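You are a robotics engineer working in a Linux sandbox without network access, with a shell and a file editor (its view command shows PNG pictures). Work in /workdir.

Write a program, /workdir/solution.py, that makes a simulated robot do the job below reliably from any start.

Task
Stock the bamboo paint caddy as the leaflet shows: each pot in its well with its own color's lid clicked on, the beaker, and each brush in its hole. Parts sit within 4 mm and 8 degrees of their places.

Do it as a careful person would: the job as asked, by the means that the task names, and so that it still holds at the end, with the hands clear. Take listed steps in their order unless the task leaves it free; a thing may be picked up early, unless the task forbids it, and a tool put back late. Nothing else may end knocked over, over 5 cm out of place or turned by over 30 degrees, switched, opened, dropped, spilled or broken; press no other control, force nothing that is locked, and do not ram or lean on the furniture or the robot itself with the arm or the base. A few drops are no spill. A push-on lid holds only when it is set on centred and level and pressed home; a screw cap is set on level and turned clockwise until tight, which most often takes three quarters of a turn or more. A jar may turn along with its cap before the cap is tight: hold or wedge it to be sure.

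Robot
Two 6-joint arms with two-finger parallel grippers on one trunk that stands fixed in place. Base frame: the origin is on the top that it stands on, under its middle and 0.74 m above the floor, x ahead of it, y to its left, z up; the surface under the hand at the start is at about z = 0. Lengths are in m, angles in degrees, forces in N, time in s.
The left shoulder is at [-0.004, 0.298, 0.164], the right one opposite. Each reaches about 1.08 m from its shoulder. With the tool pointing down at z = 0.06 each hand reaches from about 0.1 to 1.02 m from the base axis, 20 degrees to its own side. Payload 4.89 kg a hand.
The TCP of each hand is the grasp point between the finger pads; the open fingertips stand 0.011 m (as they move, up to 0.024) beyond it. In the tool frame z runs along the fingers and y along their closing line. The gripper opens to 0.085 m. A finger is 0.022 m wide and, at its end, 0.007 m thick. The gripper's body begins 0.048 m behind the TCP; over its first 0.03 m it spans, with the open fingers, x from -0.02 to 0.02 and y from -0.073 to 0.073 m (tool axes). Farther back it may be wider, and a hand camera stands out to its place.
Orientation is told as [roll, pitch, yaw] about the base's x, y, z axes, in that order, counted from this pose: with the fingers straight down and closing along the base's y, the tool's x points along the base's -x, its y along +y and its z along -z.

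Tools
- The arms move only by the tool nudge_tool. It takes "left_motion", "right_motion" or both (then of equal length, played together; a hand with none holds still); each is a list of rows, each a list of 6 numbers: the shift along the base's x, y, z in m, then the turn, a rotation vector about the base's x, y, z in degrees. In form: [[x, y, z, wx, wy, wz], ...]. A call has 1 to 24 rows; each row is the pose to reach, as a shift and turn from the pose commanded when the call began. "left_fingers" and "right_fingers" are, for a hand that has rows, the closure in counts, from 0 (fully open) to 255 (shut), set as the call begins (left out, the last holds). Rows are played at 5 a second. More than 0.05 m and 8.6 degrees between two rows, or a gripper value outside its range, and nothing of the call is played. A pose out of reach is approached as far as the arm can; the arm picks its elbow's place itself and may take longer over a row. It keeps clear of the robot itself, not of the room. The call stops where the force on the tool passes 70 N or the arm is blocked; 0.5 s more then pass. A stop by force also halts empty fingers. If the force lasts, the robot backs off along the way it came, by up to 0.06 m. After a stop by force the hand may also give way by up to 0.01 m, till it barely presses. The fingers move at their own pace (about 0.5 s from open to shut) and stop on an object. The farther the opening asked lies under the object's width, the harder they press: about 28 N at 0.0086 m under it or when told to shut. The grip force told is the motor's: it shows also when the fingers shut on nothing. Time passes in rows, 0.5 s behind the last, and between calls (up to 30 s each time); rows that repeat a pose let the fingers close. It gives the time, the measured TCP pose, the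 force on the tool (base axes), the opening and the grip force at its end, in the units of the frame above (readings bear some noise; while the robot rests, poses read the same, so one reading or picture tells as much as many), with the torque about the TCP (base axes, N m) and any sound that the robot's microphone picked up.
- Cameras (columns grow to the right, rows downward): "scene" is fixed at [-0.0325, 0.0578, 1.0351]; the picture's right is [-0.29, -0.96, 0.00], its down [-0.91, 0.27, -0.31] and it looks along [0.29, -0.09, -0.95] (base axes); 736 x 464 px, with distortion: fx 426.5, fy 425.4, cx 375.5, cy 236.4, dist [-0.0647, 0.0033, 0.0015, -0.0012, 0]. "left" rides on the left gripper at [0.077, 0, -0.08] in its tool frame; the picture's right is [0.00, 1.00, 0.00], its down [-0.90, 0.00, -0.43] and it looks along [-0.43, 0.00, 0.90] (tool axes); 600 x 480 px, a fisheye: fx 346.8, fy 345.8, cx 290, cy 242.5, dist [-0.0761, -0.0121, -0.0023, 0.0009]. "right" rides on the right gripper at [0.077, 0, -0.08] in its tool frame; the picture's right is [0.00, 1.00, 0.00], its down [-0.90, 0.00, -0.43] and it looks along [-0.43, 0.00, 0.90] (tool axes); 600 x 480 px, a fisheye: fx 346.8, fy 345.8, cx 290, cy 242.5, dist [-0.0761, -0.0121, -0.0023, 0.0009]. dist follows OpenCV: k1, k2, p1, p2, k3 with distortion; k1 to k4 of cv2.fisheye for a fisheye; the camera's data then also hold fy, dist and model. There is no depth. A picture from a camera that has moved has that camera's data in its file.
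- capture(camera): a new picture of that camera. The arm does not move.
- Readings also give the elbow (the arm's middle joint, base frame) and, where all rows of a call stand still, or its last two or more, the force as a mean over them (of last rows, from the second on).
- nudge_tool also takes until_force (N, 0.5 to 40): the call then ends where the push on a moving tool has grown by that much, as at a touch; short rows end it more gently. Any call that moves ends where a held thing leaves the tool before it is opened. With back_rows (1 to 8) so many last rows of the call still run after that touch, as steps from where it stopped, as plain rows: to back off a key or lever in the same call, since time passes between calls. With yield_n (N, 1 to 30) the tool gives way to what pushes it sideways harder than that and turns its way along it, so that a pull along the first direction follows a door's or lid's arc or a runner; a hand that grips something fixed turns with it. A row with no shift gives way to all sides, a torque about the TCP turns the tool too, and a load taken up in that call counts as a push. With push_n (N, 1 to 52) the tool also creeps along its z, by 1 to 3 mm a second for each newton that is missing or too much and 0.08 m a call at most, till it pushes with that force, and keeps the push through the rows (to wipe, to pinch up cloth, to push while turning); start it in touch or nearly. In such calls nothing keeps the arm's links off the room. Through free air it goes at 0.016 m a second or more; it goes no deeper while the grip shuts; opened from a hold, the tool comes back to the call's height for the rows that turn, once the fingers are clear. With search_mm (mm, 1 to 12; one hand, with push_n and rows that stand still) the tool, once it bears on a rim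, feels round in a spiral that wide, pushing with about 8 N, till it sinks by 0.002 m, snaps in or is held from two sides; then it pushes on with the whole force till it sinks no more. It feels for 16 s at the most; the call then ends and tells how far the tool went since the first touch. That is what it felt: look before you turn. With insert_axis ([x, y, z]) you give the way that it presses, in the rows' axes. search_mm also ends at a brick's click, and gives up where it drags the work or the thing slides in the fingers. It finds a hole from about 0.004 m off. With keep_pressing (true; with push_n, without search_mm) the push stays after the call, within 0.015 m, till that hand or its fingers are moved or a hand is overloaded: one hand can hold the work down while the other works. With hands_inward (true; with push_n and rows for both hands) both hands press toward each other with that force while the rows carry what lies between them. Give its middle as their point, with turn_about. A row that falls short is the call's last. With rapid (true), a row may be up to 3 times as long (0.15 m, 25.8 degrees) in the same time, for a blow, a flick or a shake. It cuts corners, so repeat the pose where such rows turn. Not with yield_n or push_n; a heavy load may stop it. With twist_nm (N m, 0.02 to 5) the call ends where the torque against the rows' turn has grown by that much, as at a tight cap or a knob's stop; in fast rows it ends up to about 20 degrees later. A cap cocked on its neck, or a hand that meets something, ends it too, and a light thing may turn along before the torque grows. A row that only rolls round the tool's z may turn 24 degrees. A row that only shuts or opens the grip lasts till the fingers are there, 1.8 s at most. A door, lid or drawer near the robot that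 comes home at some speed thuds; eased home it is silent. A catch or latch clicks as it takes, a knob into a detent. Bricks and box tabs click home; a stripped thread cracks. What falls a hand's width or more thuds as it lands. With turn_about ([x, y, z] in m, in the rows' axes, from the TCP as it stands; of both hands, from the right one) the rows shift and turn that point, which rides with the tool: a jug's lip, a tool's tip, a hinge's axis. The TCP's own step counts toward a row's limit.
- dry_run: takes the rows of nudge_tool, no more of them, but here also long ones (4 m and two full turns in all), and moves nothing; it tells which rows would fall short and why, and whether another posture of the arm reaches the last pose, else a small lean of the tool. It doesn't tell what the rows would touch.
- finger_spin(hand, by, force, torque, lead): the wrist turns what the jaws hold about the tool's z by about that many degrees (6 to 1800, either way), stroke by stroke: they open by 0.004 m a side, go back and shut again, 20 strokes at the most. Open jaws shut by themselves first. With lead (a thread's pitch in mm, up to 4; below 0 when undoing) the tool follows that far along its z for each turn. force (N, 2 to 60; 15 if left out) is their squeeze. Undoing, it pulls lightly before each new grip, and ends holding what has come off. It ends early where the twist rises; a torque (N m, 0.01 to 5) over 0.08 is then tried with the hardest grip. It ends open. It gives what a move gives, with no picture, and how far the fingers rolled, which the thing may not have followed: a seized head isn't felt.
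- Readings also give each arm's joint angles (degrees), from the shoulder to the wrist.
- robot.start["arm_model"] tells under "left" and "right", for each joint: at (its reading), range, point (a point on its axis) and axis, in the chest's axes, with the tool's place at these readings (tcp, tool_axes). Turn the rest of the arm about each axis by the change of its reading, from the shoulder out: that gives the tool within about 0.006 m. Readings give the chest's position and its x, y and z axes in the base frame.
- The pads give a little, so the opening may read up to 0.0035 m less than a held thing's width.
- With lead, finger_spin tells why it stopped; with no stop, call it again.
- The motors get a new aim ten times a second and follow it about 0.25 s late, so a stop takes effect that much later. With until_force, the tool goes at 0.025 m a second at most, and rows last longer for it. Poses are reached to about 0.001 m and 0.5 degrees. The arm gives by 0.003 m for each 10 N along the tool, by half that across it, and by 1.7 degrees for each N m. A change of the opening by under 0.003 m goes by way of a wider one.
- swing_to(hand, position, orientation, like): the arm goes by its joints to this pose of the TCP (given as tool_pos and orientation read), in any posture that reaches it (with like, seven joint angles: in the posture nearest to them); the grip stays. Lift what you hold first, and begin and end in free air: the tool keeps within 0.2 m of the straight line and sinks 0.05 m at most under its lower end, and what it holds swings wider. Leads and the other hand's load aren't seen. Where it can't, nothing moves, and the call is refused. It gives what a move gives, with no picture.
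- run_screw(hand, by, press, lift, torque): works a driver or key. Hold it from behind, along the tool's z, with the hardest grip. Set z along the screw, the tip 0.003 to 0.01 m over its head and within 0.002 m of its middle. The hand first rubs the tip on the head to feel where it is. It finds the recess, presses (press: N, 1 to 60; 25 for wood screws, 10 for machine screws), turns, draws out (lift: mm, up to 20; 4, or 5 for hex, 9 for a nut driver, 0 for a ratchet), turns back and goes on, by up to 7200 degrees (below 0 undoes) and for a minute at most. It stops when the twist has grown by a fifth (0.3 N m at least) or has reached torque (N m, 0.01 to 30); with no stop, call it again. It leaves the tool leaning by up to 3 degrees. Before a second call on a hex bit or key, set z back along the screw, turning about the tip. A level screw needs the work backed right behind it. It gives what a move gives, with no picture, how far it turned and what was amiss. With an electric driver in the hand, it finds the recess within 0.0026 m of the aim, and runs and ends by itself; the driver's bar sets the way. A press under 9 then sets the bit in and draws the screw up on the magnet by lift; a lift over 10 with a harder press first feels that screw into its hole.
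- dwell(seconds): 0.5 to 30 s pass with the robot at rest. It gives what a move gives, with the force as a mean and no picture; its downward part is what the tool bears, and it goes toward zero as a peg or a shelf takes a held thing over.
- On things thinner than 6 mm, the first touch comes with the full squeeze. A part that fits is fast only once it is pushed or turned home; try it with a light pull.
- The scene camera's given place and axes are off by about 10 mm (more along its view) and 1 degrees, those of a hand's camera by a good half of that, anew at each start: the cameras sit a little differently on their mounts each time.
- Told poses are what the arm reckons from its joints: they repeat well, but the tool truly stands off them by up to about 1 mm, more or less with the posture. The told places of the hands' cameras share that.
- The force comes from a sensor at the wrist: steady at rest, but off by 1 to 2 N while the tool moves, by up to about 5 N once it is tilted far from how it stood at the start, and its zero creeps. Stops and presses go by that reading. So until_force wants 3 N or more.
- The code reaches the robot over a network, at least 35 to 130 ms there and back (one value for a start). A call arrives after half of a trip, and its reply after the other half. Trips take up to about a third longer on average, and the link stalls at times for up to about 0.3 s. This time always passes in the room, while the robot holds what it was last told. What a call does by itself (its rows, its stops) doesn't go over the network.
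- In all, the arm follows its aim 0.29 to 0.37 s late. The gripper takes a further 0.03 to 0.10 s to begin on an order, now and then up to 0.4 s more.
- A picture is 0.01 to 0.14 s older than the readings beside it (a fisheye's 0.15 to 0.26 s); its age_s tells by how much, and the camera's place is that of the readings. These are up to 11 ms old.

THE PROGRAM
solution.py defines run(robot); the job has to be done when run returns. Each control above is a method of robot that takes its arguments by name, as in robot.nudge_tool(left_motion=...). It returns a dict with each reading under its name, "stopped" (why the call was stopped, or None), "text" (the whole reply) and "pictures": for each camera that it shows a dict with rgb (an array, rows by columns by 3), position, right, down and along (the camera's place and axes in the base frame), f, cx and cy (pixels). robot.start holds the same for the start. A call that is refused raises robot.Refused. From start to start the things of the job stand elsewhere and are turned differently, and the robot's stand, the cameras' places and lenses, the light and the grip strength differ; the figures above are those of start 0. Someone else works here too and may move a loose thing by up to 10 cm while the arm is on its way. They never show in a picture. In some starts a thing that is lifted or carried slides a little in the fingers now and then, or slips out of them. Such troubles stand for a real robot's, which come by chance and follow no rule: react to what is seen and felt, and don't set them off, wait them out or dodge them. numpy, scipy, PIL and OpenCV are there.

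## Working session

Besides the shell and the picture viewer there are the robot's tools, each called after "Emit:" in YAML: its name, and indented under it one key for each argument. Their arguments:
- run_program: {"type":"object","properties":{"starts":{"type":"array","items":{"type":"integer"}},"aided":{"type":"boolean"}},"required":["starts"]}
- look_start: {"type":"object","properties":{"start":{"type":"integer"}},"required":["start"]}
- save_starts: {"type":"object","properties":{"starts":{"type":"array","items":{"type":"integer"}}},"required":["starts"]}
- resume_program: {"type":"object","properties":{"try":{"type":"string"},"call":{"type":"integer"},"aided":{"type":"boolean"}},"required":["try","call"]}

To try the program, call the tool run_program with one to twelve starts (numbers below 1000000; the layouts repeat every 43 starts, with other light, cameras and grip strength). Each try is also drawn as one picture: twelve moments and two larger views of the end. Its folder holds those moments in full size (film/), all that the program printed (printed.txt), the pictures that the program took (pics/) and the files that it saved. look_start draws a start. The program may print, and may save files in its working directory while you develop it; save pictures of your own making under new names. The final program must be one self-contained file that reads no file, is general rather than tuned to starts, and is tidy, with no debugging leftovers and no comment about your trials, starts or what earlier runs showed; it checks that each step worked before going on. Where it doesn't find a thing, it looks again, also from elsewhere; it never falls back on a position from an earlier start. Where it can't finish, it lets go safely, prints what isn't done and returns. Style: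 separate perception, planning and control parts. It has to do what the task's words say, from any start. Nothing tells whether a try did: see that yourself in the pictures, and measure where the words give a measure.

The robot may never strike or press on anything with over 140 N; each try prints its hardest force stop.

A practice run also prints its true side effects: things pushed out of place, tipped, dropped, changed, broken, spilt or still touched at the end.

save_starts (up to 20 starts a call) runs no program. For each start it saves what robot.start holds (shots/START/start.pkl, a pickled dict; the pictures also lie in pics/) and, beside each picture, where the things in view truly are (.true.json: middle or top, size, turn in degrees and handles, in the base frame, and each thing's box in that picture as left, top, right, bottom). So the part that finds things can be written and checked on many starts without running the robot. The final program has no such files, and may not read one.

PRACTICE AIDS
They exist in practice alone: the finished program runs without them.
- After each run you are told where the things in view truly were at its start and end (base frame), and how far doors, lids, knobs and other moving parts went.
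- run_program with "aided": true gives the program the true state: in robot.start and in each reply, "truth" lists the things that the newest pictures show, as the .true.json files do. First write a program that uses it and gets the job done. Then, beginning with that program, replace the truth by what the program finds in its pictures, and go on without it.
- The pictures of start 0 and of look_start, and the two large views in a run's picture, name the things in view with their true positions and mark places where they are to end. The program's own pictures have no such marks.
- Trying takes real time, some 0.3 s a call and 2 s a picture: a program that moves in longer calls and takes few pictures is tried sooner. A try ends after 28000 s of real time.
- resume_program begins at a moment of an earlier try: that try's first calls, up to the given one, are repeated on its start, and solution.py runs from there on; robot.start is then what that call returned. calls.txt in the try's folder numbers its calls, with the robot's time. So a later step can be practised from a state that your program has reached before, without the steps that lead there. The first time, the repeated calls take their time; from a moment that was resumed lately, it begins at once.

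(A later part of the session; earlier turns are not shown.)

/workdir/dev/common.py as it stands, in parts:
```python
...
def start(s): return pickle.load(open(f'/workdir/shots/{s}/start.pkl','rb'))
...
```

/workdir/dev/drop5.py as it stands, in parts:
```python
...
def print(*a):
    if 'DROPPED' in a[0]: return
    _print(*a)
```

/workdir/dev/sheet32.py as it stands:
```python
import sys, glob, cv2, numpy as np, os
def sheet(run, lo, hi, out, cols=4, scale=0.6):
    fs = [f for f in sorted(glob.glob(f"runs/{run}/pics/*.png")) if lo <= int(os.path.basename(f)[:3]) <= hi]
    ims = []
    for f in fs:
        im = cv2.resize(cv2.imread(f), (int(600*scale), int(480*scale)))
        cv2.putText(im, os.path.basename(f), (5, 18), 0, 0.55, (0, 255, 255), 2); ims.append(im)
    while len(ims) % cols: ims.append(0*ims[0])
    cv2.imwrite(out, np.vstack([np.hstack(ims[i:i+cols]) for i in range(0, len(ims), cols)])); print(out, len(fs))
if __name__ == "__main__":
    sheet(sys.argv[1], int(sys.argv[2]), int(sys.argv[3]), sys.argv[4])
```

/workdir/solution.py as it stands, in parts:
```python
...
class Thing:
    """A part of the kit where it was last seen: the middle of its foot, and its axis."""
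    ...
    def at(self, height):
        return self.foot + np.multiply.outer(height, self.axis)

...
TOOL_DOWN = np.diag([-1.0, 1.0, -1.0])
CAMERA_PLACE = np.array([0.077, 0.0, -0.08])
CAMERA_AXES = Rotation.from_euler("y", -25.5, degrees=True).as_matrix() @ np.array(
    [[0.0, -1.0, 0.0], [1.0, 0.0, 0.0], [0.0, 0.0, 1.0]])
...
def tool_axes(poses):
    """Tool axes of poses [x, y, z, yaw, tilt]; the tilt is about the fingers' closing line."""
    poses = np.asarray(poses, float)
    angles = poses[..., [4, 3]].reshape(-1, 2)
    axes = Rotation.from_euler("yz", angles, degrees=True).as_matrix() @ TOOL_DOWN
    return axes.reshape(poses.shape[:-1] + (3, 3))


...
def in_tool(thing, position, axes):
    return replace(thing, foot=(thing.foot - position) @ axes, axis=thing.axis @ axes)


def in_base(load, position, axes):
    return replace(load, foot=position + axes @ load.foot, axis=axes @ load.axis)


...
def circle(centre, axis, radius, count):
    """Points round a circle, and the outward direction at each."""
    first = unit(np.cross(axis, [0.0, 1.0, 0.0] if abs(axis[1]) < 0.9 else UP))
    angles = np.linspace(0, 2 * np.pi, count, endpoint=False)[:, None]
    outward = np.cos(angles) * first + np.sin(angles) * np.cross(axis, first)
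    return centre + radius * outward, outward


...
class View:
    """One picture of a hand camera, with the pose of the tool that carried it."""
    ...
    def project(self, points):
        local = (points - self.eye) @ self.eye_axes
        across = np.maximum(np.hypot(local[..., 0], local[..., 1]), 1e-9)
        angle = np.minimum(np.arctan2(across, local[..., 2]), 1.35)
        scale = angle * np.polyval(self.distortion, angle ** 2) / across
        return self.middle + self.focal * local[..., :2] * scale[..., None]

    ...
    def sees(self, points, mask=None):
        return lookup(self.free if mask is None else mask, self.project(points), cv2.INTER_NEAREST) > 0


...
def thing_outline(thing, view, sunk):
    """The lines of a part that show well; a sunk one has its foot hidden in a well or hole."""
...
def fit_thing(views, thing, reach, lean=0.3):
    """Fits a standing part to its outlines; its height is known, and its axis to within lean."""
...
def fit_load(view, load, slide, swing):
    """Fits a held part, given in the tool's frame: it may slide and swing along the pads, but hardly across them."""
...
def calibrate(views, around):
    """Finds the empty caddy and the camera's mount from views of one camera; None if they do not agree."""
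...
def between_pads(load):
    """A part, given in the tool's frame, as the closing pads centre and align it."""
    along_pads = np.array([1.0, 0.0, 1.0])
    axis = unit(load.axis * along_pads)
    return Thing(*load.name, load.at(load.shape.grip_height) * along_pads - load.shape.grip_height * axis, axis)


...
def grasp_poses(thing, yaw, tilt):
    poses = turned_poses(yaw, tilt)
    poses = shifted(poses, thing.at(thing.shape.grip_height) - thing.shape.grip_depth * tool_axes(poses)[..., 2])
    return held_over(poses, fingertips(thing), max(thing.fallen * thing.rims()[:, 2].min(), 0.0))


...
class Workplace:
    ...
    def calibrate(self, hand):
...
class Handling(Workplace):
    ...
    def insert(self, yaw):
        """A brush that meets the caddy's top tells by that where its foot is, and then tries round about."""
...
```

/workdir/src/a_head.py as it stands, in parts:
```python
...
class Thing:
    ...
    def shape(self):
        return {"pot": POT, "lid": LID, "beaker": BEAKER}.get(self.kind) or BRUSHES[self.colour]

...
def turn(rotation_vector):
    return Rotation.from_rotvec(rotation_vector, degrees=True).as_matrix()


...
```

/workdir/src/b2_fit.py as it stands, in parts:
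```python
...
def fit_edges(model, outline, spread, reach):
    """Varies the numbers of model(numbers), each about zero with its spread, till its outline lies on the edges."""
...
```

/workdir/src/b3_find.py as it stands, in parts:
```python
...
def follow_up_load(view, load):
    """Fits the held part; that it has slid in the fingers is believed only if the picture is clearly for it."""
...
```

View /tmp/s37741.png

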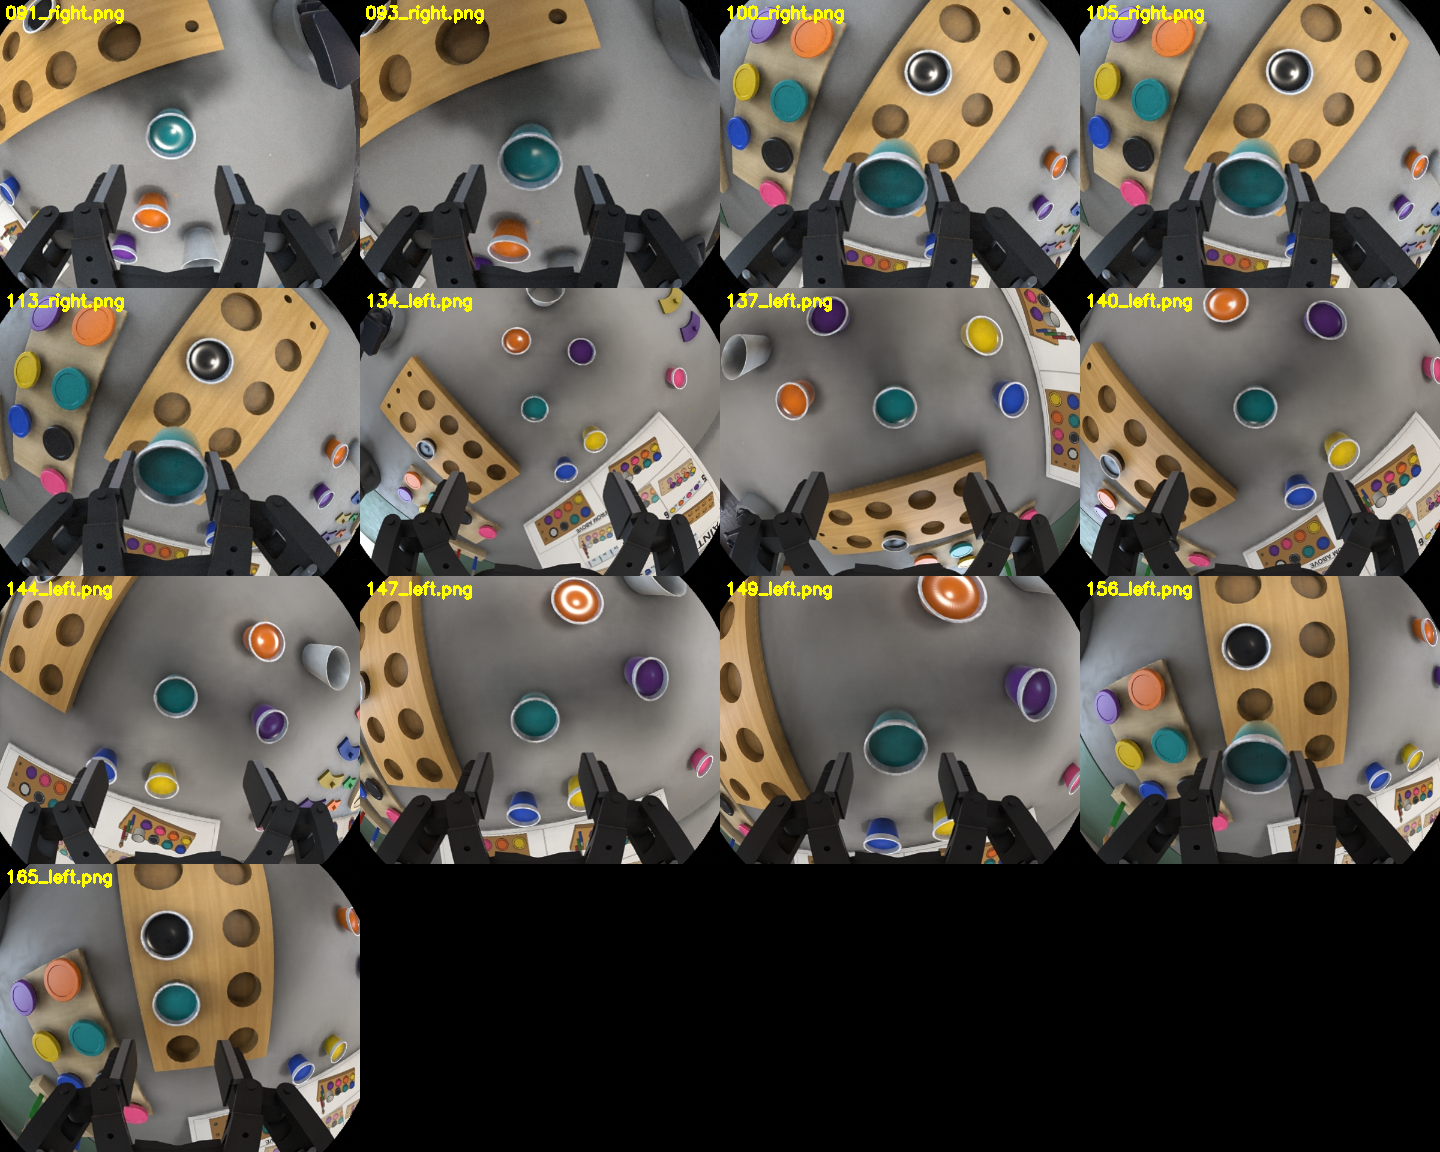

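View /tmp/s54816.png

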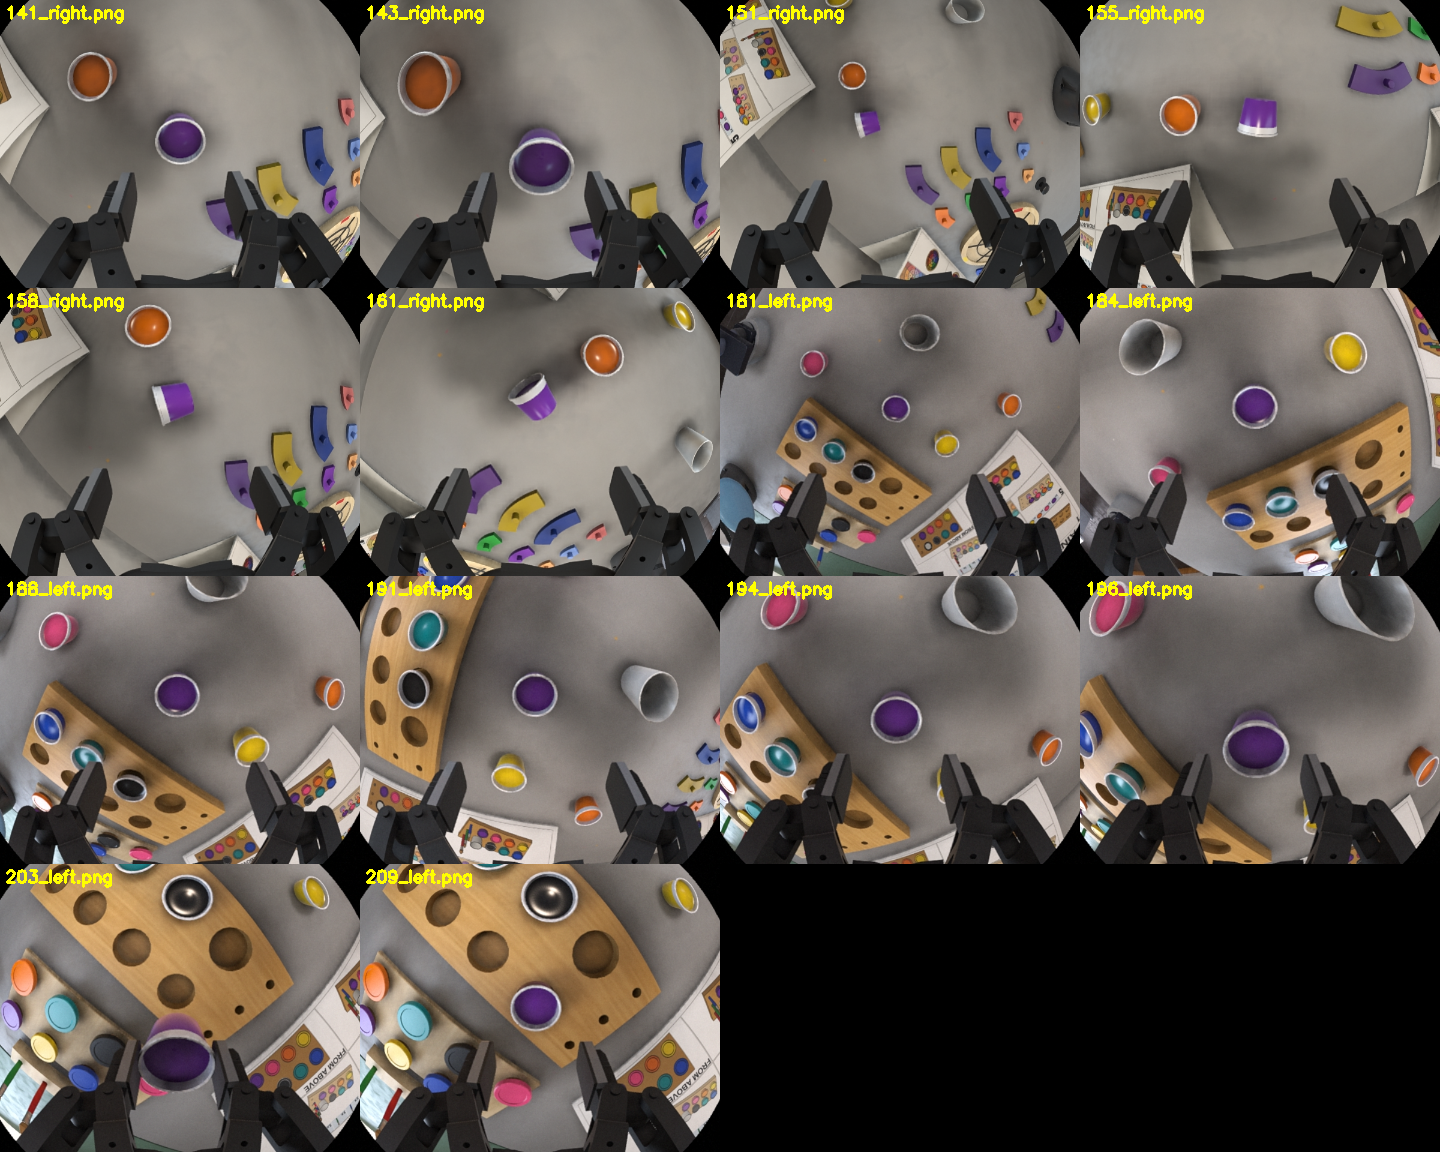

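View /tmp/s79189.png

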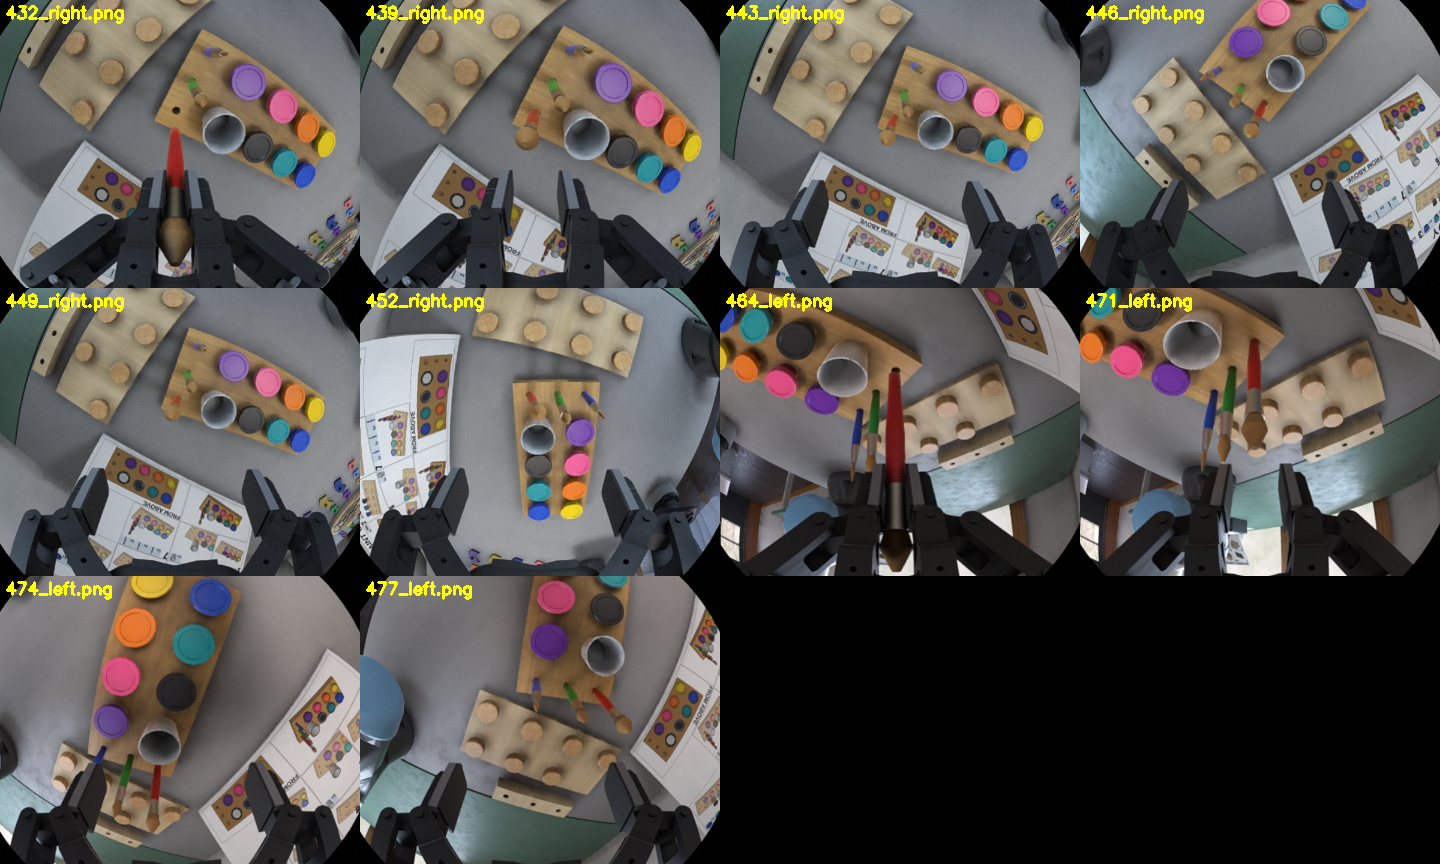

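```bash
cd /workdir && cat runs/032_start37741/pics/100_right.json; echo; cat dev/spyload.py; cat dev/spy.py | head -70
```

```text
{"position": [0.2316, -0.1915, 0.2268], "right": [-0.3437, 0.9391, 0.0066], "down": [0.8521, 0.3089, 0.4225], "along": [0.3947, 0.1508, -0.9063], "f": 346.8, "cx": 290.0, "cy": 242.5, "fy": 345.8, "dist": [-0.0761, -0.0121, -0.0023, 0.0009], "model": "fisheye", "age_s": 0.185}
from data import *
def spy(run):
    out=[];f=open(f'/workdir/runs/{run}/spy.pkl','rb')
    while True:
        try: out.append(pickle.load(f))
        except Exception: break
    return out
def sview(c):
    s=c['state'];h=s['hand']
    return View(c['reply']['pictures'][h],*s['tool'],s['opening'],s['mounts'][h],s['casts'].get(h))
def sworld(c):
    s=c['state'];return World({(t[0],t[1]):Thing(*t) for t in s['things']},s['caddy'],s['leaflet'],set(s['seated']))
def sheld(c):
    s=c['state'];return in_base(Thing(*s['load']),*s['tool'])
def struth(c,name):
    T=c['reply'].get('truth') or []
    if isinstance(T,dict): T=T.get('things',T)
    if isinstance(T,dict): return T.get(name)
    for t in T:
        if t['name']==name: return t


import pickle as _pickle, time as _time, traceback as _tb, builtins as _b
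np.set_printoptions(precision=1,suppress=True,linewidth=250)
_LOG=None
def log(*a): _b.print('   #',*a,file=_LOG,flush=True)
_said=[None]
def print(*a):
    log('PRINT',*a)
    if str(a)!=_said[0]: _b.print(*[str(x)[:90] for x in a])
    _said[0]=str(a)
class Spy:
    """development wrapper: logs every call"""
    def __init__(s,r):
        global _LOG
        s.r=r; s.start=r.start; s.Refused=r.Refused; s.n=0; s.f=open('spy.pkl','wb'); _LOG=s.t=open('spy.txt','w'); s.job=None; s.seen=[]
        _pickle.dump(dict(n=0,name='start',args={},reply=r.start),s.f)
    def __getattr__(s,name):
        def call(**a):
            try: r=getattr(s.r,name)(**a)
            except s.r.Refused as e:
                _b.print(s.n,name,'REFUSED',e,file=s.t,flush=True); raise
            s.n+=1;j=s.job;st=None
            if name=='capture':
                s.seen=r.get('truth') or []
                T=lambda t:t and (t.kind,t.colour,t.foot,t.axis);h=a['camera']
                st=dict(hand=h,tool=j.control.tool(h),opening=j.control.opening(h),mounts=dict(j.control.mounts),casts=dict(j.control.casts),load=T(j.load),things=[T(t) for t in j.world.things.values()],caddy=j.world.caddy,leaflet=j.world.leaflet,seated=set(j.world.seated),where=[f.name for f in _tb.extract_stack()[-5:-2]])
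            _pickle.dump(dict(n=s.n,name=name,args=a,reply=r,state=st),s.f); s.f.flush()
            ex=[l for l in r['text'].split('\n') if not l.startswith(('left_','right_','chest','t:','left joints','right joints','taken','every row','truth','head pan'))]
            h='left' if 'left_motion' in a else 'right'
            if name=='nudge_tool': _b.print(s.n,r['t'],h[0],len(a[h+'_motion']),r[h+'_tool_pos'],r[h+'_orientation'],'F',r[h+'_force'],'w',r[h+'_gripper_width'],r[h+'_grip_force'],*[x[:90] for x in ex],file=s.t,flush=True)
            else: _b.print(s.n,name,*(st['where'] if st else ex),file=s.t,flush=True)
            return r
        return call
def _wrap(cls,name,after):
    f=getattr(cls,name)
    def g(self,*a,**k):
        r=f(self,*a,**k); after(self,a,r); return r
    g.__name__=name; setattr(cls,name,g)
_wrap(Job,'__init__',lambda j,a,r:setattr(a[0],'job',j))
_wrap(Job,'touch_down',lambda j,a,r:log('touch',j.load.name,'short %.1f'%(r*1e3),'off',(j.held().foot-a[0])[:2]*1e3))
_wrap(Job,'relocate',lambda j,a,r:log('RELOCATE',a[0],r and (j.world.things[a[0]].middle*1e3,round(j.world.things[a[0]].lean),j.world.things[a[0]].fallen),_truth(j,a[0])))
_ful=follow_up_load
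def follow_up_load(view,load):
    f=_ful(view,load);log('load',load.name,'moved',(f.value.foot-load.foot)*1e3,np.degrees(f.value.axis-load.axis)[:2],'tilt %.1f sup %.2f'%(np.degrees(np.arctan2(f.value.axis[0],-f.value.axis[2])),f.support));return f
_wrap(Job,'check_caddy',lambda j,a,r:log('caddy',j.world.caddy*[1e3,1e3,1]))
_wrap(Job,'stock',lambda j,a,r:log('STOCKED',a,a[0] in j.world.seated,round(_time.process_time())))
_wrap(Job,'survey',lambda j,a,r:log('SURVEY',j.world.caddy*[1e3,1e3,1],j.world.leaflet*[1e3,1e3,1],len(j.world.things),[m*[1e3,1e3,1e3,1,1,1] for m in j.control.mounts.values()],round(_time.process_time())))
_fit_thing=fit_thing
def fit_thing(views,thing,*a,**k):
    f=_fit_thing(views,thing,*a,**k);w=[x.name for x in _tb.extract_stack()[-5:-1]]
    if 'best_of' not in w and 'sightings' not in w and 'notice' not in w: log('fit',w[-1],thing.name,f.value.foot*1e3,(f.value.foot-thing.foot)*1e3,np.degrees(f.value.axis[:2]),f'sup {f.support:.2f} view {f.in_view:.2f}')
    return f
_run=run
def run(robot):
    _run(Spy(robot))
def _truth(job,name):
    for t in job.control.robot.seen:
        k=t['name'].split()
        if (k[-1],k[0])==name: return t['centre'],t['tilt']
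```

```bash
cd /workdir && cp solution.py dev/final_032.py && cat > dev/teal.py <<'E'
import sys, json; sys.path.insert(0,'/workdir')
from solution import *
np.set_printoptions(precision=2,suppress=True,linewidth=200)
R='runs/032_start37741/pics/'
def view(n,opening=0.085,mount=np.zeros(6),cast=None):
    p=json.load(open(R+n+'.json')); p['rgb']=cv2.imread(R+n+'.png')[...,::-1].copy()
    E=Rotation.from_matrix(np.array([p['right'],p['down'],p['along']]).T).as_matrix()
    axes=E@CAMERA_AXES.T; pos=np.array(p['position'])-axes@CAMERA_PLACE
    return View(p,pos,axes,opening,mount,cast)
cast=view('008_right').cast
vs=[view(n+'_right',cast=cast) for n in('039','043','046','050')]
f=calibrate(vs,np.array([0.254,-0.12,168.]));caddy,mount=f.value;print(f.support,caddy,mount*[1e3,1e3,1e3,1,1,1])
v=view('093_right',0.055,mount,cast)
t=fit_thing([v],Thing('pot','teal',np.array([0.196,0.03,0])),0.003);print(t.value.foot*1e3,t.support)
pose=np.r_[0,0,0,Rotation.from_matrix(v.axes@TOOL_DOWN).as_euler('xyz',degrees=True)[[2,1]].round()]
g=grasp_poses(t.value,*pose[3:]);print(g)
load=between_pads(in_tool(t.value,g[:3],tool_axes(g)));print(load.foot*1e3,load.axis)
def draw(v,l,name):
    im=cv2.resize(cv2.imread(R+name+'.png'),None,fx=3,fy=3,interpolation=cv2.INTER_CUBIC)
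    for e,c in zip(thing_outline(in_base(l,v.position,v.axes),v,False),((0,0,255),(0,255,255),(255,0,255))):
        for p,s in zip(v.project(e.points),v.sees(e.points)):
            if s: cv2.circle(im,tuple(((p+0.5)*3-0.5).round().astype(int)),2,c,-1)
    return im[660:1140,620:1100]
if __name__=='__main__':
  ims=[]
  for n in('100','105','113'):
    v=view(n+'_right',0.0415,mount,cast)
    row=[draw(v,load,n+'_right')]
    for sunk,slide,swing in((0,.0005,.4),(0,.003,4),(.007,.003,4),(.014,.003,4),(0,.008,12)):
        f=fit_load(v,replace(load,foot=load.at(-sunk)),slide,swing);print(n,sunk,slide,(f.value.foot-load.foot)*1e3,np.degrees(f.value.axis-load.axis)[:2],round(f.support,2))
        if not sunk: row.append(draw(v,f.value,n+'_right'))
    ims.append(np.hstack(row))
  cv2.imwrite('/tmp/teal.png',np.vstack(ims))
E
python dev/teal.py
```

```text
0.992553983618764 [  0.25  -0.12 168.39] [ 2.3   9.14 -0.7   0.12  0.13 -0.94]
[195.38  29.7    0.07] 0.8125
[ 0.2   0.03  0.04 60.    0.  ]
[-0.07 -0.   43.  ] [ 0.  0. -1.]
100 0 0.0005 [-0.01  0.32 -0.07] [0.05 0.12] 0.19
100 0 0.003 [-1.35  1.88 -1.22] [-0.16 -0.61] 0.5
100 0.007 0.003 [-3.08 -0.54  2.83] [-0.03 -0.03] 0.44
100 0.014 0.003 [-0.79 -0.19 11.38] [0.27 0.02] 0.2
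100 0 0.008 [-13.14  -0.11  -2.07] [15.52 -0.13] 0.5
105 0 0.0005 [0.03 0.28 0.02] [0.04 0.16] 0.23
105 0 0.003 [-1.83  1.85 -1.2 ] [ 1.33 -0.56] 0.5
105 0.007 0.003 [-2.62 -0.38  2.12] [-0.15 -0.2 ] 0.43
105 0.014 0.003 [-1.86 -0.07 12.97] [ 2.99 -0.09] 0.27
105 0 0.008 [-17.21   0.13   0.77] [18.69 -0.1 ] 0.39
113 0 0.0005 [-0.06  0.37 -0.07] [0.08 0.11] 0.23
113 0 0.003 [-1.32  1.88 -1.5 ] [ 0.82 -0.52] 0.53
113 0.007 0.003 [-0.38 -0.85  3.37] [-3.8   0.03] 0.47
113 0.014 0.003 [-3.03  0.17 15.76] [ 3.84 -0.07] 0.2
113 0 0.008 [-16.89   0.12   0.76] [18.19 -0.06] 0.37
```

View /tmp/teal.png

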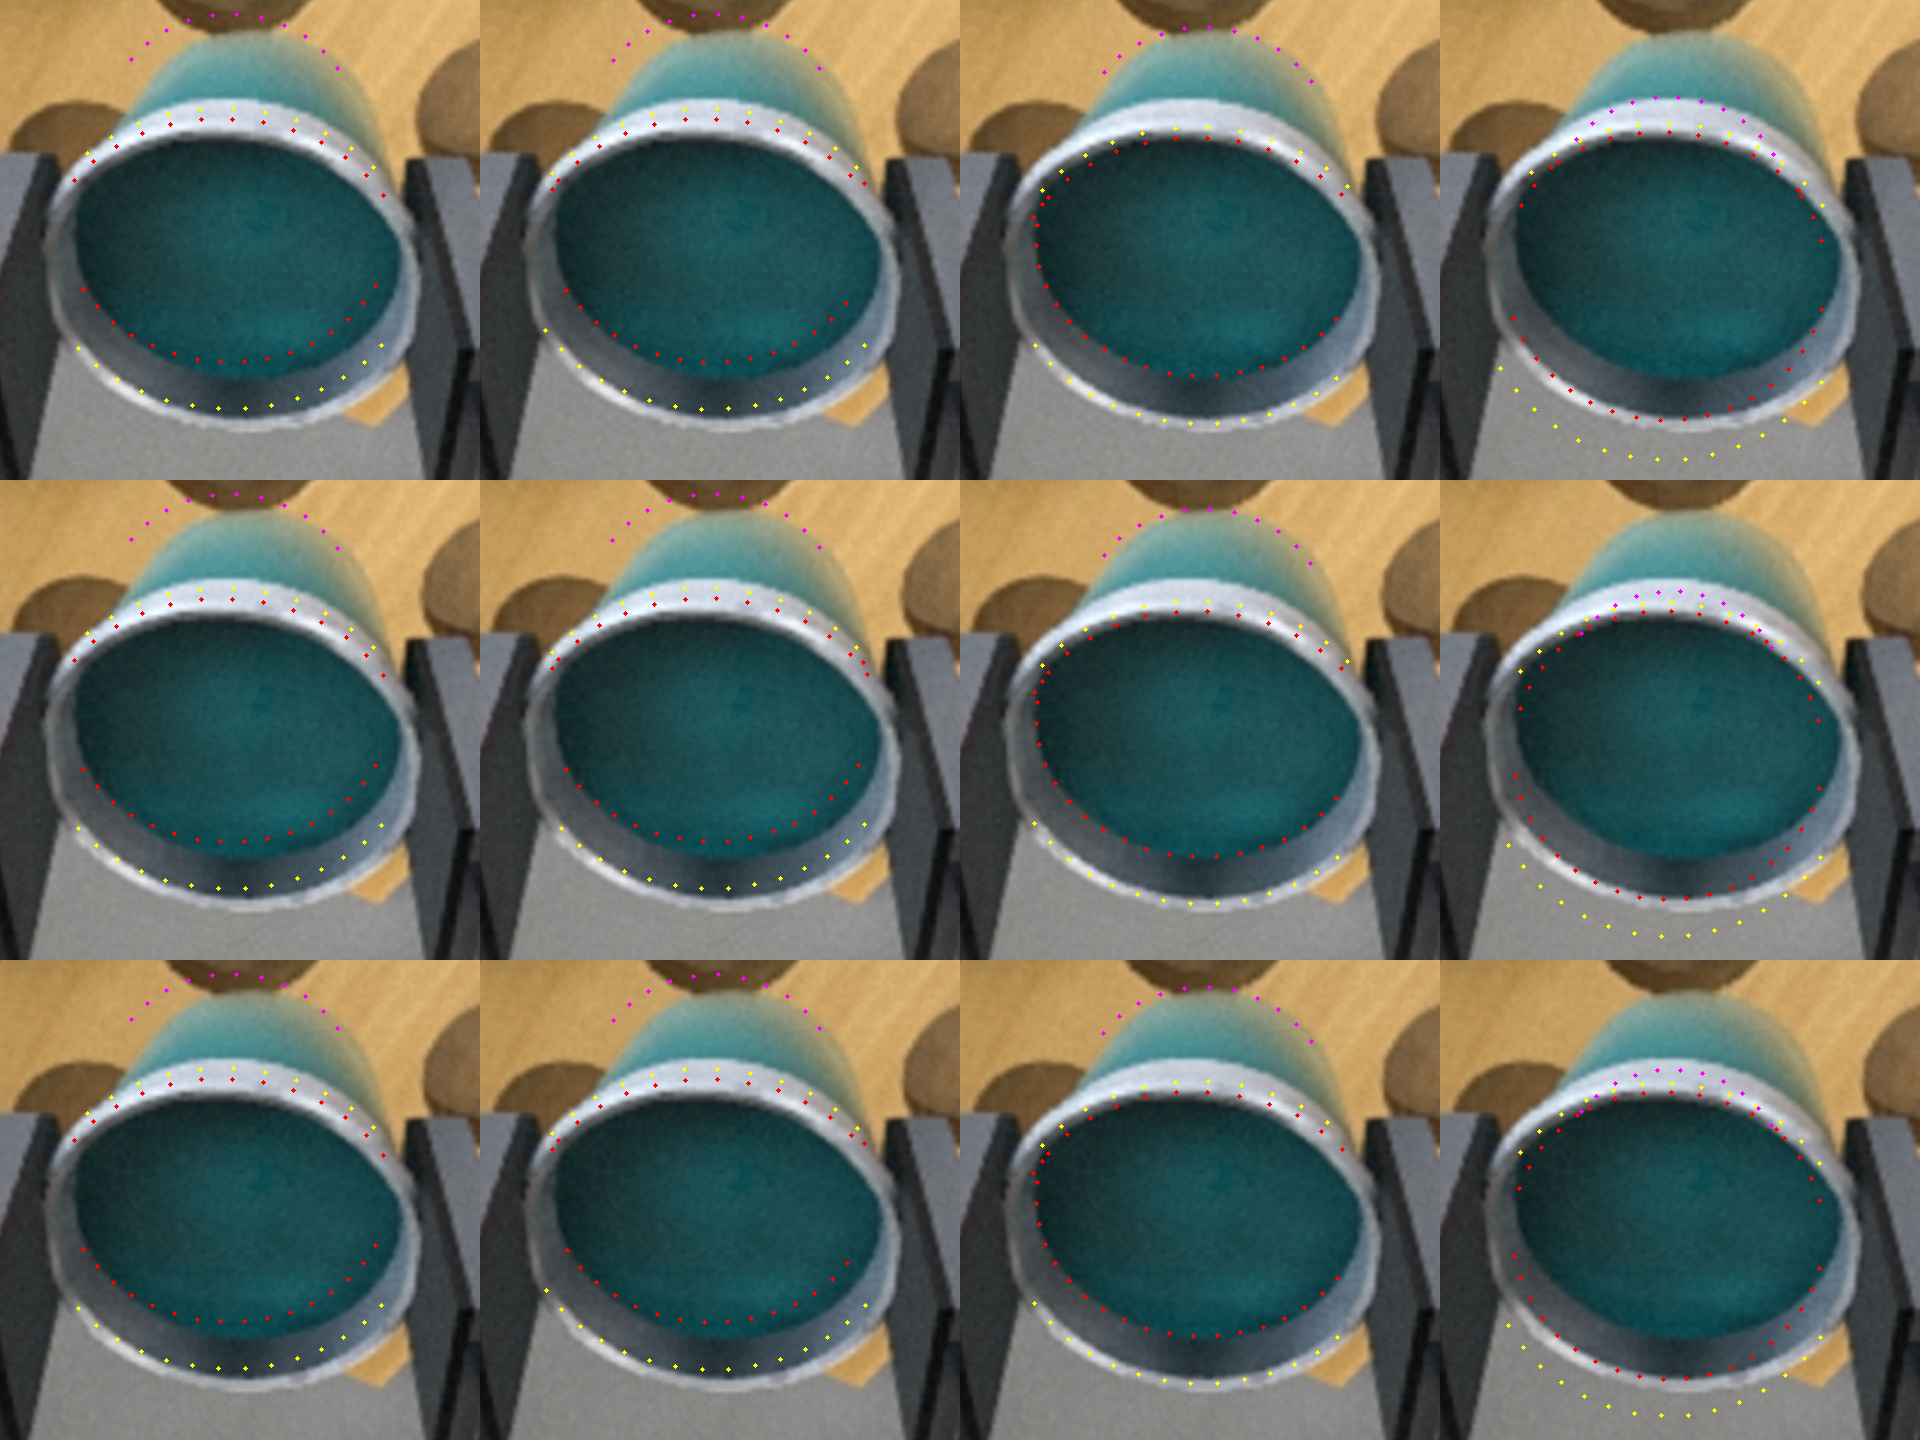

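```bash
cd /workdir && cat > dev/teal2.py <<'E'
from teal import *
ims=[]
for n in('080','100'):
    v=view(n+'_right',0.0415,mount,cast)
    f=follow_up_load(v,load);print(n,(f.value.foot-load.foot)*1e3,np.degrees(f.value.axis-load.axis)[:2],round(f.support,2))
    pivot=load.shape.grip_height
    def moved(change):
        axis = turn([*change[3:], 0.0]) @ load.axis
        return replace(load, foot=load.at(pivot) + change[:3] - pivot * axis, axis=axis)
    for sy,ry in((0.0006,.6),(0.002,0.6),(0.002,3)):
        g=fit_edges(moved, lambda part: thing_outline(in_base(part, v.position, v.axes), v, False),(0.0018, sy, 0.003, ry, 4), 0.0045)
        print('  free',sy,ry,(g.value.foot-load.foot)*1e3,(g.value.at(pivot)-load.at(pivot))*1e3,np.degrees(g.value.axis-load.axis)[:2],round(g.support,2))
    ims.append(np.hstack([draw(v,load,n+'_right'),draw(v,f.value,n+'_right'),draw(v,g.value,n+'_right')]))
cv2.imwrite('/tmp/teal2.png',np.vstack(ims))
E
cd /workdir && PYTHONPATH=dev python dev/teal2.py
```

```text
Traceback (most recent call last):
  File "/workdir/dev/teal2.py", line 1, in <module>
    from teal import *
  File "/workdir/dev/teal.py", line 2, in <module>
    from solution import *
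  File "/workdir/solution.py", line 17, in <module>
    import cv2
ModuleNotFoundError: No module named 'cv2'
```

```bash
cd /workdir && python dev/teal2.py
```

```text
0.992553983618764 [  0.25  -0.12 168.39] [ 2.3   9.14 -0.7   0.12  0.13 -0.94]
[195.38  29.7    0.07] 0.8125
[ 0.2   0.03  0.04 60.    0.  ]
[-0.07 -0.   43.  ] [ 0.  0. -1.]
080 [-2.26  0.53  0.01] [ 0.46 -0.1 ] 0.9
  free 0.0006 0.6 [-2.26  0.53  0.01] [-1.99  0.47  0.01] [ 0.46 -0.1 ] 0.9
  free 0.002 0.6 [-2.29  0.57  0.02] [-1.98  0.55  0.03] [ 0.51 -0.04] 0.9
  free 0.002 3 [-2.24  0.64 -0.02] [-1.95  0.51 -0.02] [ 0.48 -0.22] 0.9
100 [-1.35  1.88 -1.22] [-0.16 -0.61] 0.5
  free 0.0006 0.6 [-1.35  1.88 -1.22] [-1.44  1.52 -1.22] [-0.16 -0.61] 0.5
  free 0.002 0.6 [-1.17  2.13 -1.54] [-1.22  1.96 -1.54] [-0.08 -0.29] 0.57
  free 0.002 3 [-2.03  3.71 -1.07] [-1.43  0.27 -0.89] [ 1.01 -5.81] 0.9
```

```bash
cd /workdir && cmp solution.py dev/final_032.py && cat > dev/probe_end.py <<'E'
import numpy as np, json
S={"blue":(-0.124,0.034),"teal":(-0.059,0.034),"black":(0.006,0.034),"yellow":(-0.124,-0.038),"orange":(-0.059,-0.038),"pink":(0.006,-0.038),"purple":(0.071,-0.038),"white":(0.074,0.034)}
B={"red":(0.134,0.046),"green":(0.134,0),"blue":(0.134,-0.046)}
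def run(robot):
    seen={}
    for r in [robot.start]+[robot.capture(camera=c) for c in ("scene","left","right")]:
        T=r.get("truth") or []
        if isinstance(T,dict): T=T.get("things",T)
        for t in T: seen[t["name"]]=t
    json.dump(seen,open("end.json","w"),default=str)
    c=seen["bamboo paint caddy"];print(len(seen),c)
    print({n:(t["centre"][2],t.get("tilt")) for n,t in seen.items() if "lid" in n})
E
cp dev/probe_end.py solution.py
```

```text
(no output)
```

Emit:
resume_program:
  try: "032_start37741"
  call: 451
  aided: true

```text
start 37741: the program ran to its end; ended at 726 s after 3 calls; force stops 0; side effects: none; picture: runs/033_start37741/film.png
truly, at the start (base frame, m): bamboo paint caddy middle [0.254, -0.12, 0.012], turned 168.0 degrees; yellow paint pot middle [0.479, 0.063, 0.018], turned 40.0 degrees; orange paint pot middle [0.268, 0.11, 0.018], turned 40.0 degrees; pink paint pot middle [0.528, 0.274, 0.018], turned 101.0 degrees; purple paint pot middle [0.354, 0.16, 0.018], turned 165.0 degrees; blue paint pot middle [0.483, -0.019, 0.018], turned 27.0 degrees; teal paint pot middle [0.196, 0.03, 0.018], turned 168.0 degrees; black paint pot middle [0.378, 0.064, 0.018], turned 160.0 degrees; white beaker middle [0.248, 0.201, 0.031], turned 54.0 degrees; red mop brush middle [0.458, -0.458, 0.081], turned -86.0 degrees; green filbert brush middle [0.398, -0.463, 0.076], turned -86.0 degrees; blue detail brush middle [0.518, -0.454, 0.071], turned -86.0 degrees; yellow pot lid middle [0.311, -0.363, 0.024], turned -95.0 degrees; orange pot lid middle [0.24, -0.278, 0.024], turned -95.0 degrees; pink pot lid middle [0.473, -0.299, 0.024], turned -95.0 degrees; purple pot lid middle [0.233, -0.356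, 0.024], turned -95.0 degrees
truly, at the end (base frame, m): bamboo paint caddy middle [0.254, -0.12, 0.012], turned 168.0 degrees; yellow paint pot middle [0.384, -0.11, 0.026], turned 20.0 degrees; orange paint pot middle [0.32, -0.096, 0.026], turned 30.0 degrees; pink paint pot middle [0.256, -0.082, 0.026], turned 52.0 degrees; purple paint pot middle [0.193, -0.068, 0.026], turned 125.0 degrees; blue paint pot middle [0.368, -0.18, 0.026], turned 6.0 degrees; teal paint pot middle [0.304, -0.166, 0.026], turned 175.0 degrees; black paint pot middle [0.241, -0.152, 0.026], turned 150.0 degrees; white beaker middle [0.175, -0.138, 0.039], turned 25.0 degrees; red mop brush middle [0.114, -0.136, 0.083], turned 4.0 degrees; green filbert brush middle [0.124, -0.091, 0.078], turned -5.0 degrees; blue detail brush middle [0.133, -0.047, 0.073], turned -52.0 degrees; yellow pot lid middle [0.384, -0.11, 0.043], turned -85.0 degrees; orange pot lid middle [0.32, -0.096, 0.043], turned -85.0 degrees; pink pot lid middle [0.256, -0.082, 0.043], turned -95.0 degrees; purple pot lid middle [0.193, -0.068, 0.043], turned -95.0 degrees
16 {'name': 'bamboo paint caddy', 'centre': [0.254, -0.12, 0.012], 'size': [0.31, 0.146, 0.024], 'yaw': 168.0, 'tilt': 0, 'foot_top_z': [0.0, 0.024]}
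{'yellow pot lid': (0.043, 0), 'orange pot lid': (0.043, 0), 'pink pot lid': (0.043, 0), 'purple pot lid': (0.043, 0)}
```

```bash
cd /workdir && cat > dev/probe_end.py <<'E'
import numpy as np
S={"blue":(-0.124,0.034),"teal":(-0.059,0.034),"black":(0.006,0.034),"yellow":(-0.124,-0.038),"orange":(-0.059,-0.038),"pink":(0.006,-0.038),"purple":(0.071,-0.038),"white":(0.074,0.034)}
B={"red":(0.134,0.046,0.083),"green":(0.134,0,0.078),"blue":(0.134,-0.046,0.073)}
Z={"pot":0.026,"lid":0.043,"beaker":0.039}
def run(robot):
    seen={}
    def note(r):
        T=r.get("truth") or []
        if isinstance(T,dict): T=T.get("things",T)
        for t in T:
            if t["name"].split()[-1] in ("pot","lid","beaker","brush","caddy"): seen.setdefault(t["name"],t)
        return len(seen)>=19
    h=list(robot.start["pictures"])[0]
    go=lambda v,n=3: robot.nudge_tool(**{h+"_motion":np.outer(np.arange(1,n+1)/n,v).tolist()})
    def sweep():
        if note(robot.start): return
        go([0,0,0.06,0,0,0])
        yaw=seen["bamboo paint caddy"]["yaw"]
        for a in (90,45,0,-90,135):
            w=np.r_[0,0,0,np.cos(np.radians(yaw+a)),np.sin(np.radians(yaw+a)),0]*9
            for k in range(6):
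                go(w,2)
                if note(robot.capture(camera=h)): return
            go(-6*w,8)
    sweep()
    c=seen.pop("bamboo paint caddy");a=np.radians(c["yaw"]);R=np.array([[np.cos(a),-np.sin(a),0],[np.sin(a),np.cos(a),0],[0,0,1]])
    off={}
    for n,t in seen.items():
        k=n.split();p=B[k[0]] if k[-1]=="brush" else (*S[k[0]],Z[k[-1]])
        off[n]=np.linalg.norm(R@p+[*c["centre"][:2],0]-t["centre"])*1e3
    w=max(off,key=off.get)
    print("PROBE parts",len(seen),"worst",w,round(off[w],1),"mm; most tilt",max(t["tilt"] for t in seen.values()),"lid z",[t["centre"][2] for n,t in seen.items() if "lid" in n])
E
cp dev/probe_end.py solution.py; for d in runs/032_*; do echo $d $(grep capture $d/calls.txt | tail -1); done
```

```text
runs/032_start10725 407 653.2 s capture
runs/032_start3211 416 660.0 s capture
runs/032_start37741 447 719.2 s capture
runs/032_start54816 459 743.2 s capture
runs/032_start64476 422 660.2 s capture
runs/032_start68255 409 666.5 s capture
runs/032_start69036 409 644.2 s capture
runs/032_start7904 389 626.7 s capture
runs/032_start79189 435 690.8 s capture
runs/032_start79212 417 679.7 s capture
runs/032_start79607 412 672.7 s capture
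runs/032_start88115 393 612.7 s capture
```

Emit:
resume_program:
  try: "032_start37741"
  call: 447
  aided: true

```text
start 37741: the program ran to its end; ended at 773 s after 66 calls; force stops 0; side effects: none; picture: runs/034_start37741/film.png
truly, at the start (base frame, m): bamboo paint caddy middle [0.254, -0.12, 0.012], turned 168.0 degrees; yellow paint pot middle [0.479, 0.063, 0.018], turned 40.0 degrees; orange paint pot middle [0.268, 0.11, 0.018], turned 40.0 degrees; pink paint pot middle [0.528, 0.274, 0.018], turned 101.0 degrees; purple paint pot middle [0.354, 0.16, 0.018], turned 165.0 degrees; blue paint pot middle [0.483, -0.019, 0.018], turned 27.0 degrees; teal paint pot middle [0.196, 0.03, 0.018], turned 168.0 degrees; black paint pot middle [0.378, 0.064, 0.018], turned 160.0 degrees; white beaker middle [0.248, 0.201, 0.031], turned 54.0 degrees; red mop brush middle [0.458, -0.458, 0.081], turned -86.0 degrees; green filbert brush middle [0.398, -0.463, 0.076], turned -86.0 degrees; blue detail brush middle [0.518, -0.454, 0.071], turned -86.0 degrees; yellow pot lid middle [0.311, -0.363, 0.024], turned -95.0 degrees; orange pot lid middle [0.24, -0.278, 0.024], turned -95.0 degrees; pink pot lid middle [0.473, -0.299, 0.024], turned -95.0 degrees; purple pot lid middle [0.233, -0.356, 0.024], turned -95.0 degrees
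truly, at the end (base frame, m): bamboo paint caddy middle [0.254, -0.12, 0.012], turned 168.0 degrees; yellow paint pot middle [0.384, -0.11, 0.026], turned 20.0 degrees; orange paint pot middle [0.32, -0.096, 0.026], turned 30.0 degrees; pink paint pot middle [0.256, -0.082, 0.026], turned 52.0 degrees; purple paint pot middle [0.193, -0.068, 0.026], turned 125.0 degrees; blue paint pot middle [0.368, -0.18, 0.026], turned 6.0 degrees; teal paint pot middle [0.304, -0.166, 0.026], turned 175.0 degrees; black paint pot middle [0.241, -0.152, 0.026], turned 150.0 degrees; white beaker middle [0.175, -0.138, 0.039], turned 25.0 degrees; red mop brush middle [0.114, -0.136, 0.083], turned 4.0 degrees; green filbert brush middle [0.124, -0.091, 0.078], turned -5.0 degrees; blue detail brush middle [0.133, -0.047, 0.073], turned -52.0 degrees; yellow pot lid middle [0.384, -0.11, 0.043], turned -85.0 degrees; orange pot lid middle [0.32, -0.096, 0.043], turned -85.0 degrees; pink pot lid middle [0.256, -0.082, 0.043], turned -95.0 degrees; purple pot lid middle [0.193, -0.068, 0.043], turned -95.0 degrees
PROBE parts 15 worst yellow paint pot 1.6 mm; most tilt 0 lid z [0.043, 0.043, 0.043, 0.043]
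```

```bash
cd /workdir; ls runs/034_start37741 runs/034_start37741/pics | head -30; python dev/sheet32.py 034_start37741 1 999 /tmp/s034.png; python - <<'E'
import sys; sys.path.insert(0,'dev')
import pickle,glob
for d in sorted(glob.glob('runs/*/spy.pkl'))[::-1]:
    f=open(d,'rb'); c=pickle.load(f)
    if c['reply'].get('truth'):
        print(d); k=0
        while k<14:
            try:c=pickle.load(f)
            except Exception: break
            if c['name']=='capture': k+=1; print(c['n'],[ ' '.join(t['name'].split()[::len(t['name'].split())-1]) for t in c['reply']['truth']])
        break
E
```

```text
runs/034_start37741:
calls.txt
film
film.png
pics
printed.txt
solution.py

runs/034_start37741/pics:
493_right.json
493_right.png
496_right.json
496_right.png
498_right.json
498_right.png
500_right.json
500_right.png
502_right.json
502_right.png
504_right.json
504_right.png
506_right.json
506_right.png
509_right.json
509_right.png
511_right.json
511_right.png
513_right.json
513_right.png
516_right.json
/tmp/s034.png 31
runs/030_start7/spy.pkl
7 ['bamboo caddy', 'yellow pot', 'orange pot', 'pink pot', 'purple pot', 'blue pot', 'teal pot', 'black pot', 'white beaker', 'red brush', 'green brush', 'blue brush', 'yellow lid', 'orange lid', 'pink lid', 'purple lid']
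12 ['bamboo caddy', 'yellow pot', 'orange pot', 'pink pot', 'purple pot', 'blue pot', 'teal pot', 'black pot', 'white beaker', 'red brush', 'green brush', 'blue brush', 'yellow lid', 'orange lid', 'pink lid', 'purple lid']
15 ['bamboo caddy', 'yellow pot', 'orange pot', 'pink pot', 'purple pot', 'blue pot', 'teal pot', 'black pot', 'white beaker', 'red brush', 'green brush', 'blue brush', 'yellow lid', 'orange lid', 'pink lid', 'purple lid']
18 ['bamboo caddy', 'yellow pot', 'orange pot', 'pink pot', 'purple pot', 'blue pot', 'teal pot', 'black pot', 'white beaker', 'red brush', 'green brush', 'blue brush', 'yellow lid', 'orange lid', 'pink lid', 'purple lid']
21 ['bamboo caddy', 'yellow pot', 'orange pot', 'pink pot', 'purple pot', 'blue pot', 'teal pot', 'black pot', 'white beaker', 'red brush', 'green brush', 'blue brush', 'yellow lid', 'orange lid', 'pink lid', 'purple lid']
24 ['bamboo caddy', 'yellow pot', 'orange pot', 'pink pot', 'purple pot', 'blue pot', 'teal pot', 'black pot', 'white beaker', 'red brush', 'green brush', 'blue brush', 'yellow lid', 'orange lid', 'pink lid', 'purple lid']
27 ['bamboo caddy', 'yellow pot', 'orange pot', 'pink pot', 'purple pot', 'blue pot', 'teal pot', 'black pot', 'white beaker', 'red brush', 'green brush', 'blue brush', 'yellow lid', 'orange lid', 'pink lid', 'purple lid']
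32 ['bamboo caddy', 'yellow pot', 'orange pot', 'pink pot', 'purple pot', 'blue pot', 'teal pot', 'black pot', 'white beaker', 'red brush', 'blue brush', 'yellow lid', 'orange lid', 'pink lid', 'purple lid', 'blue lid']
35 ['bamboo caddy', 'yellow pot', 'orange pot', 'pink pot', 'purple pot', 'blue pot', 'teal pot', 'black pot', 'white beaker', 'red brush', 'blue brush', 'yellow lid', 'orange lid', 'pink lid', 'purple lid', 'blue lid']Traceback (most recent call last):
  File "<stdin>", line 10, in <module>
ValueError: slice step cannot be zero
```

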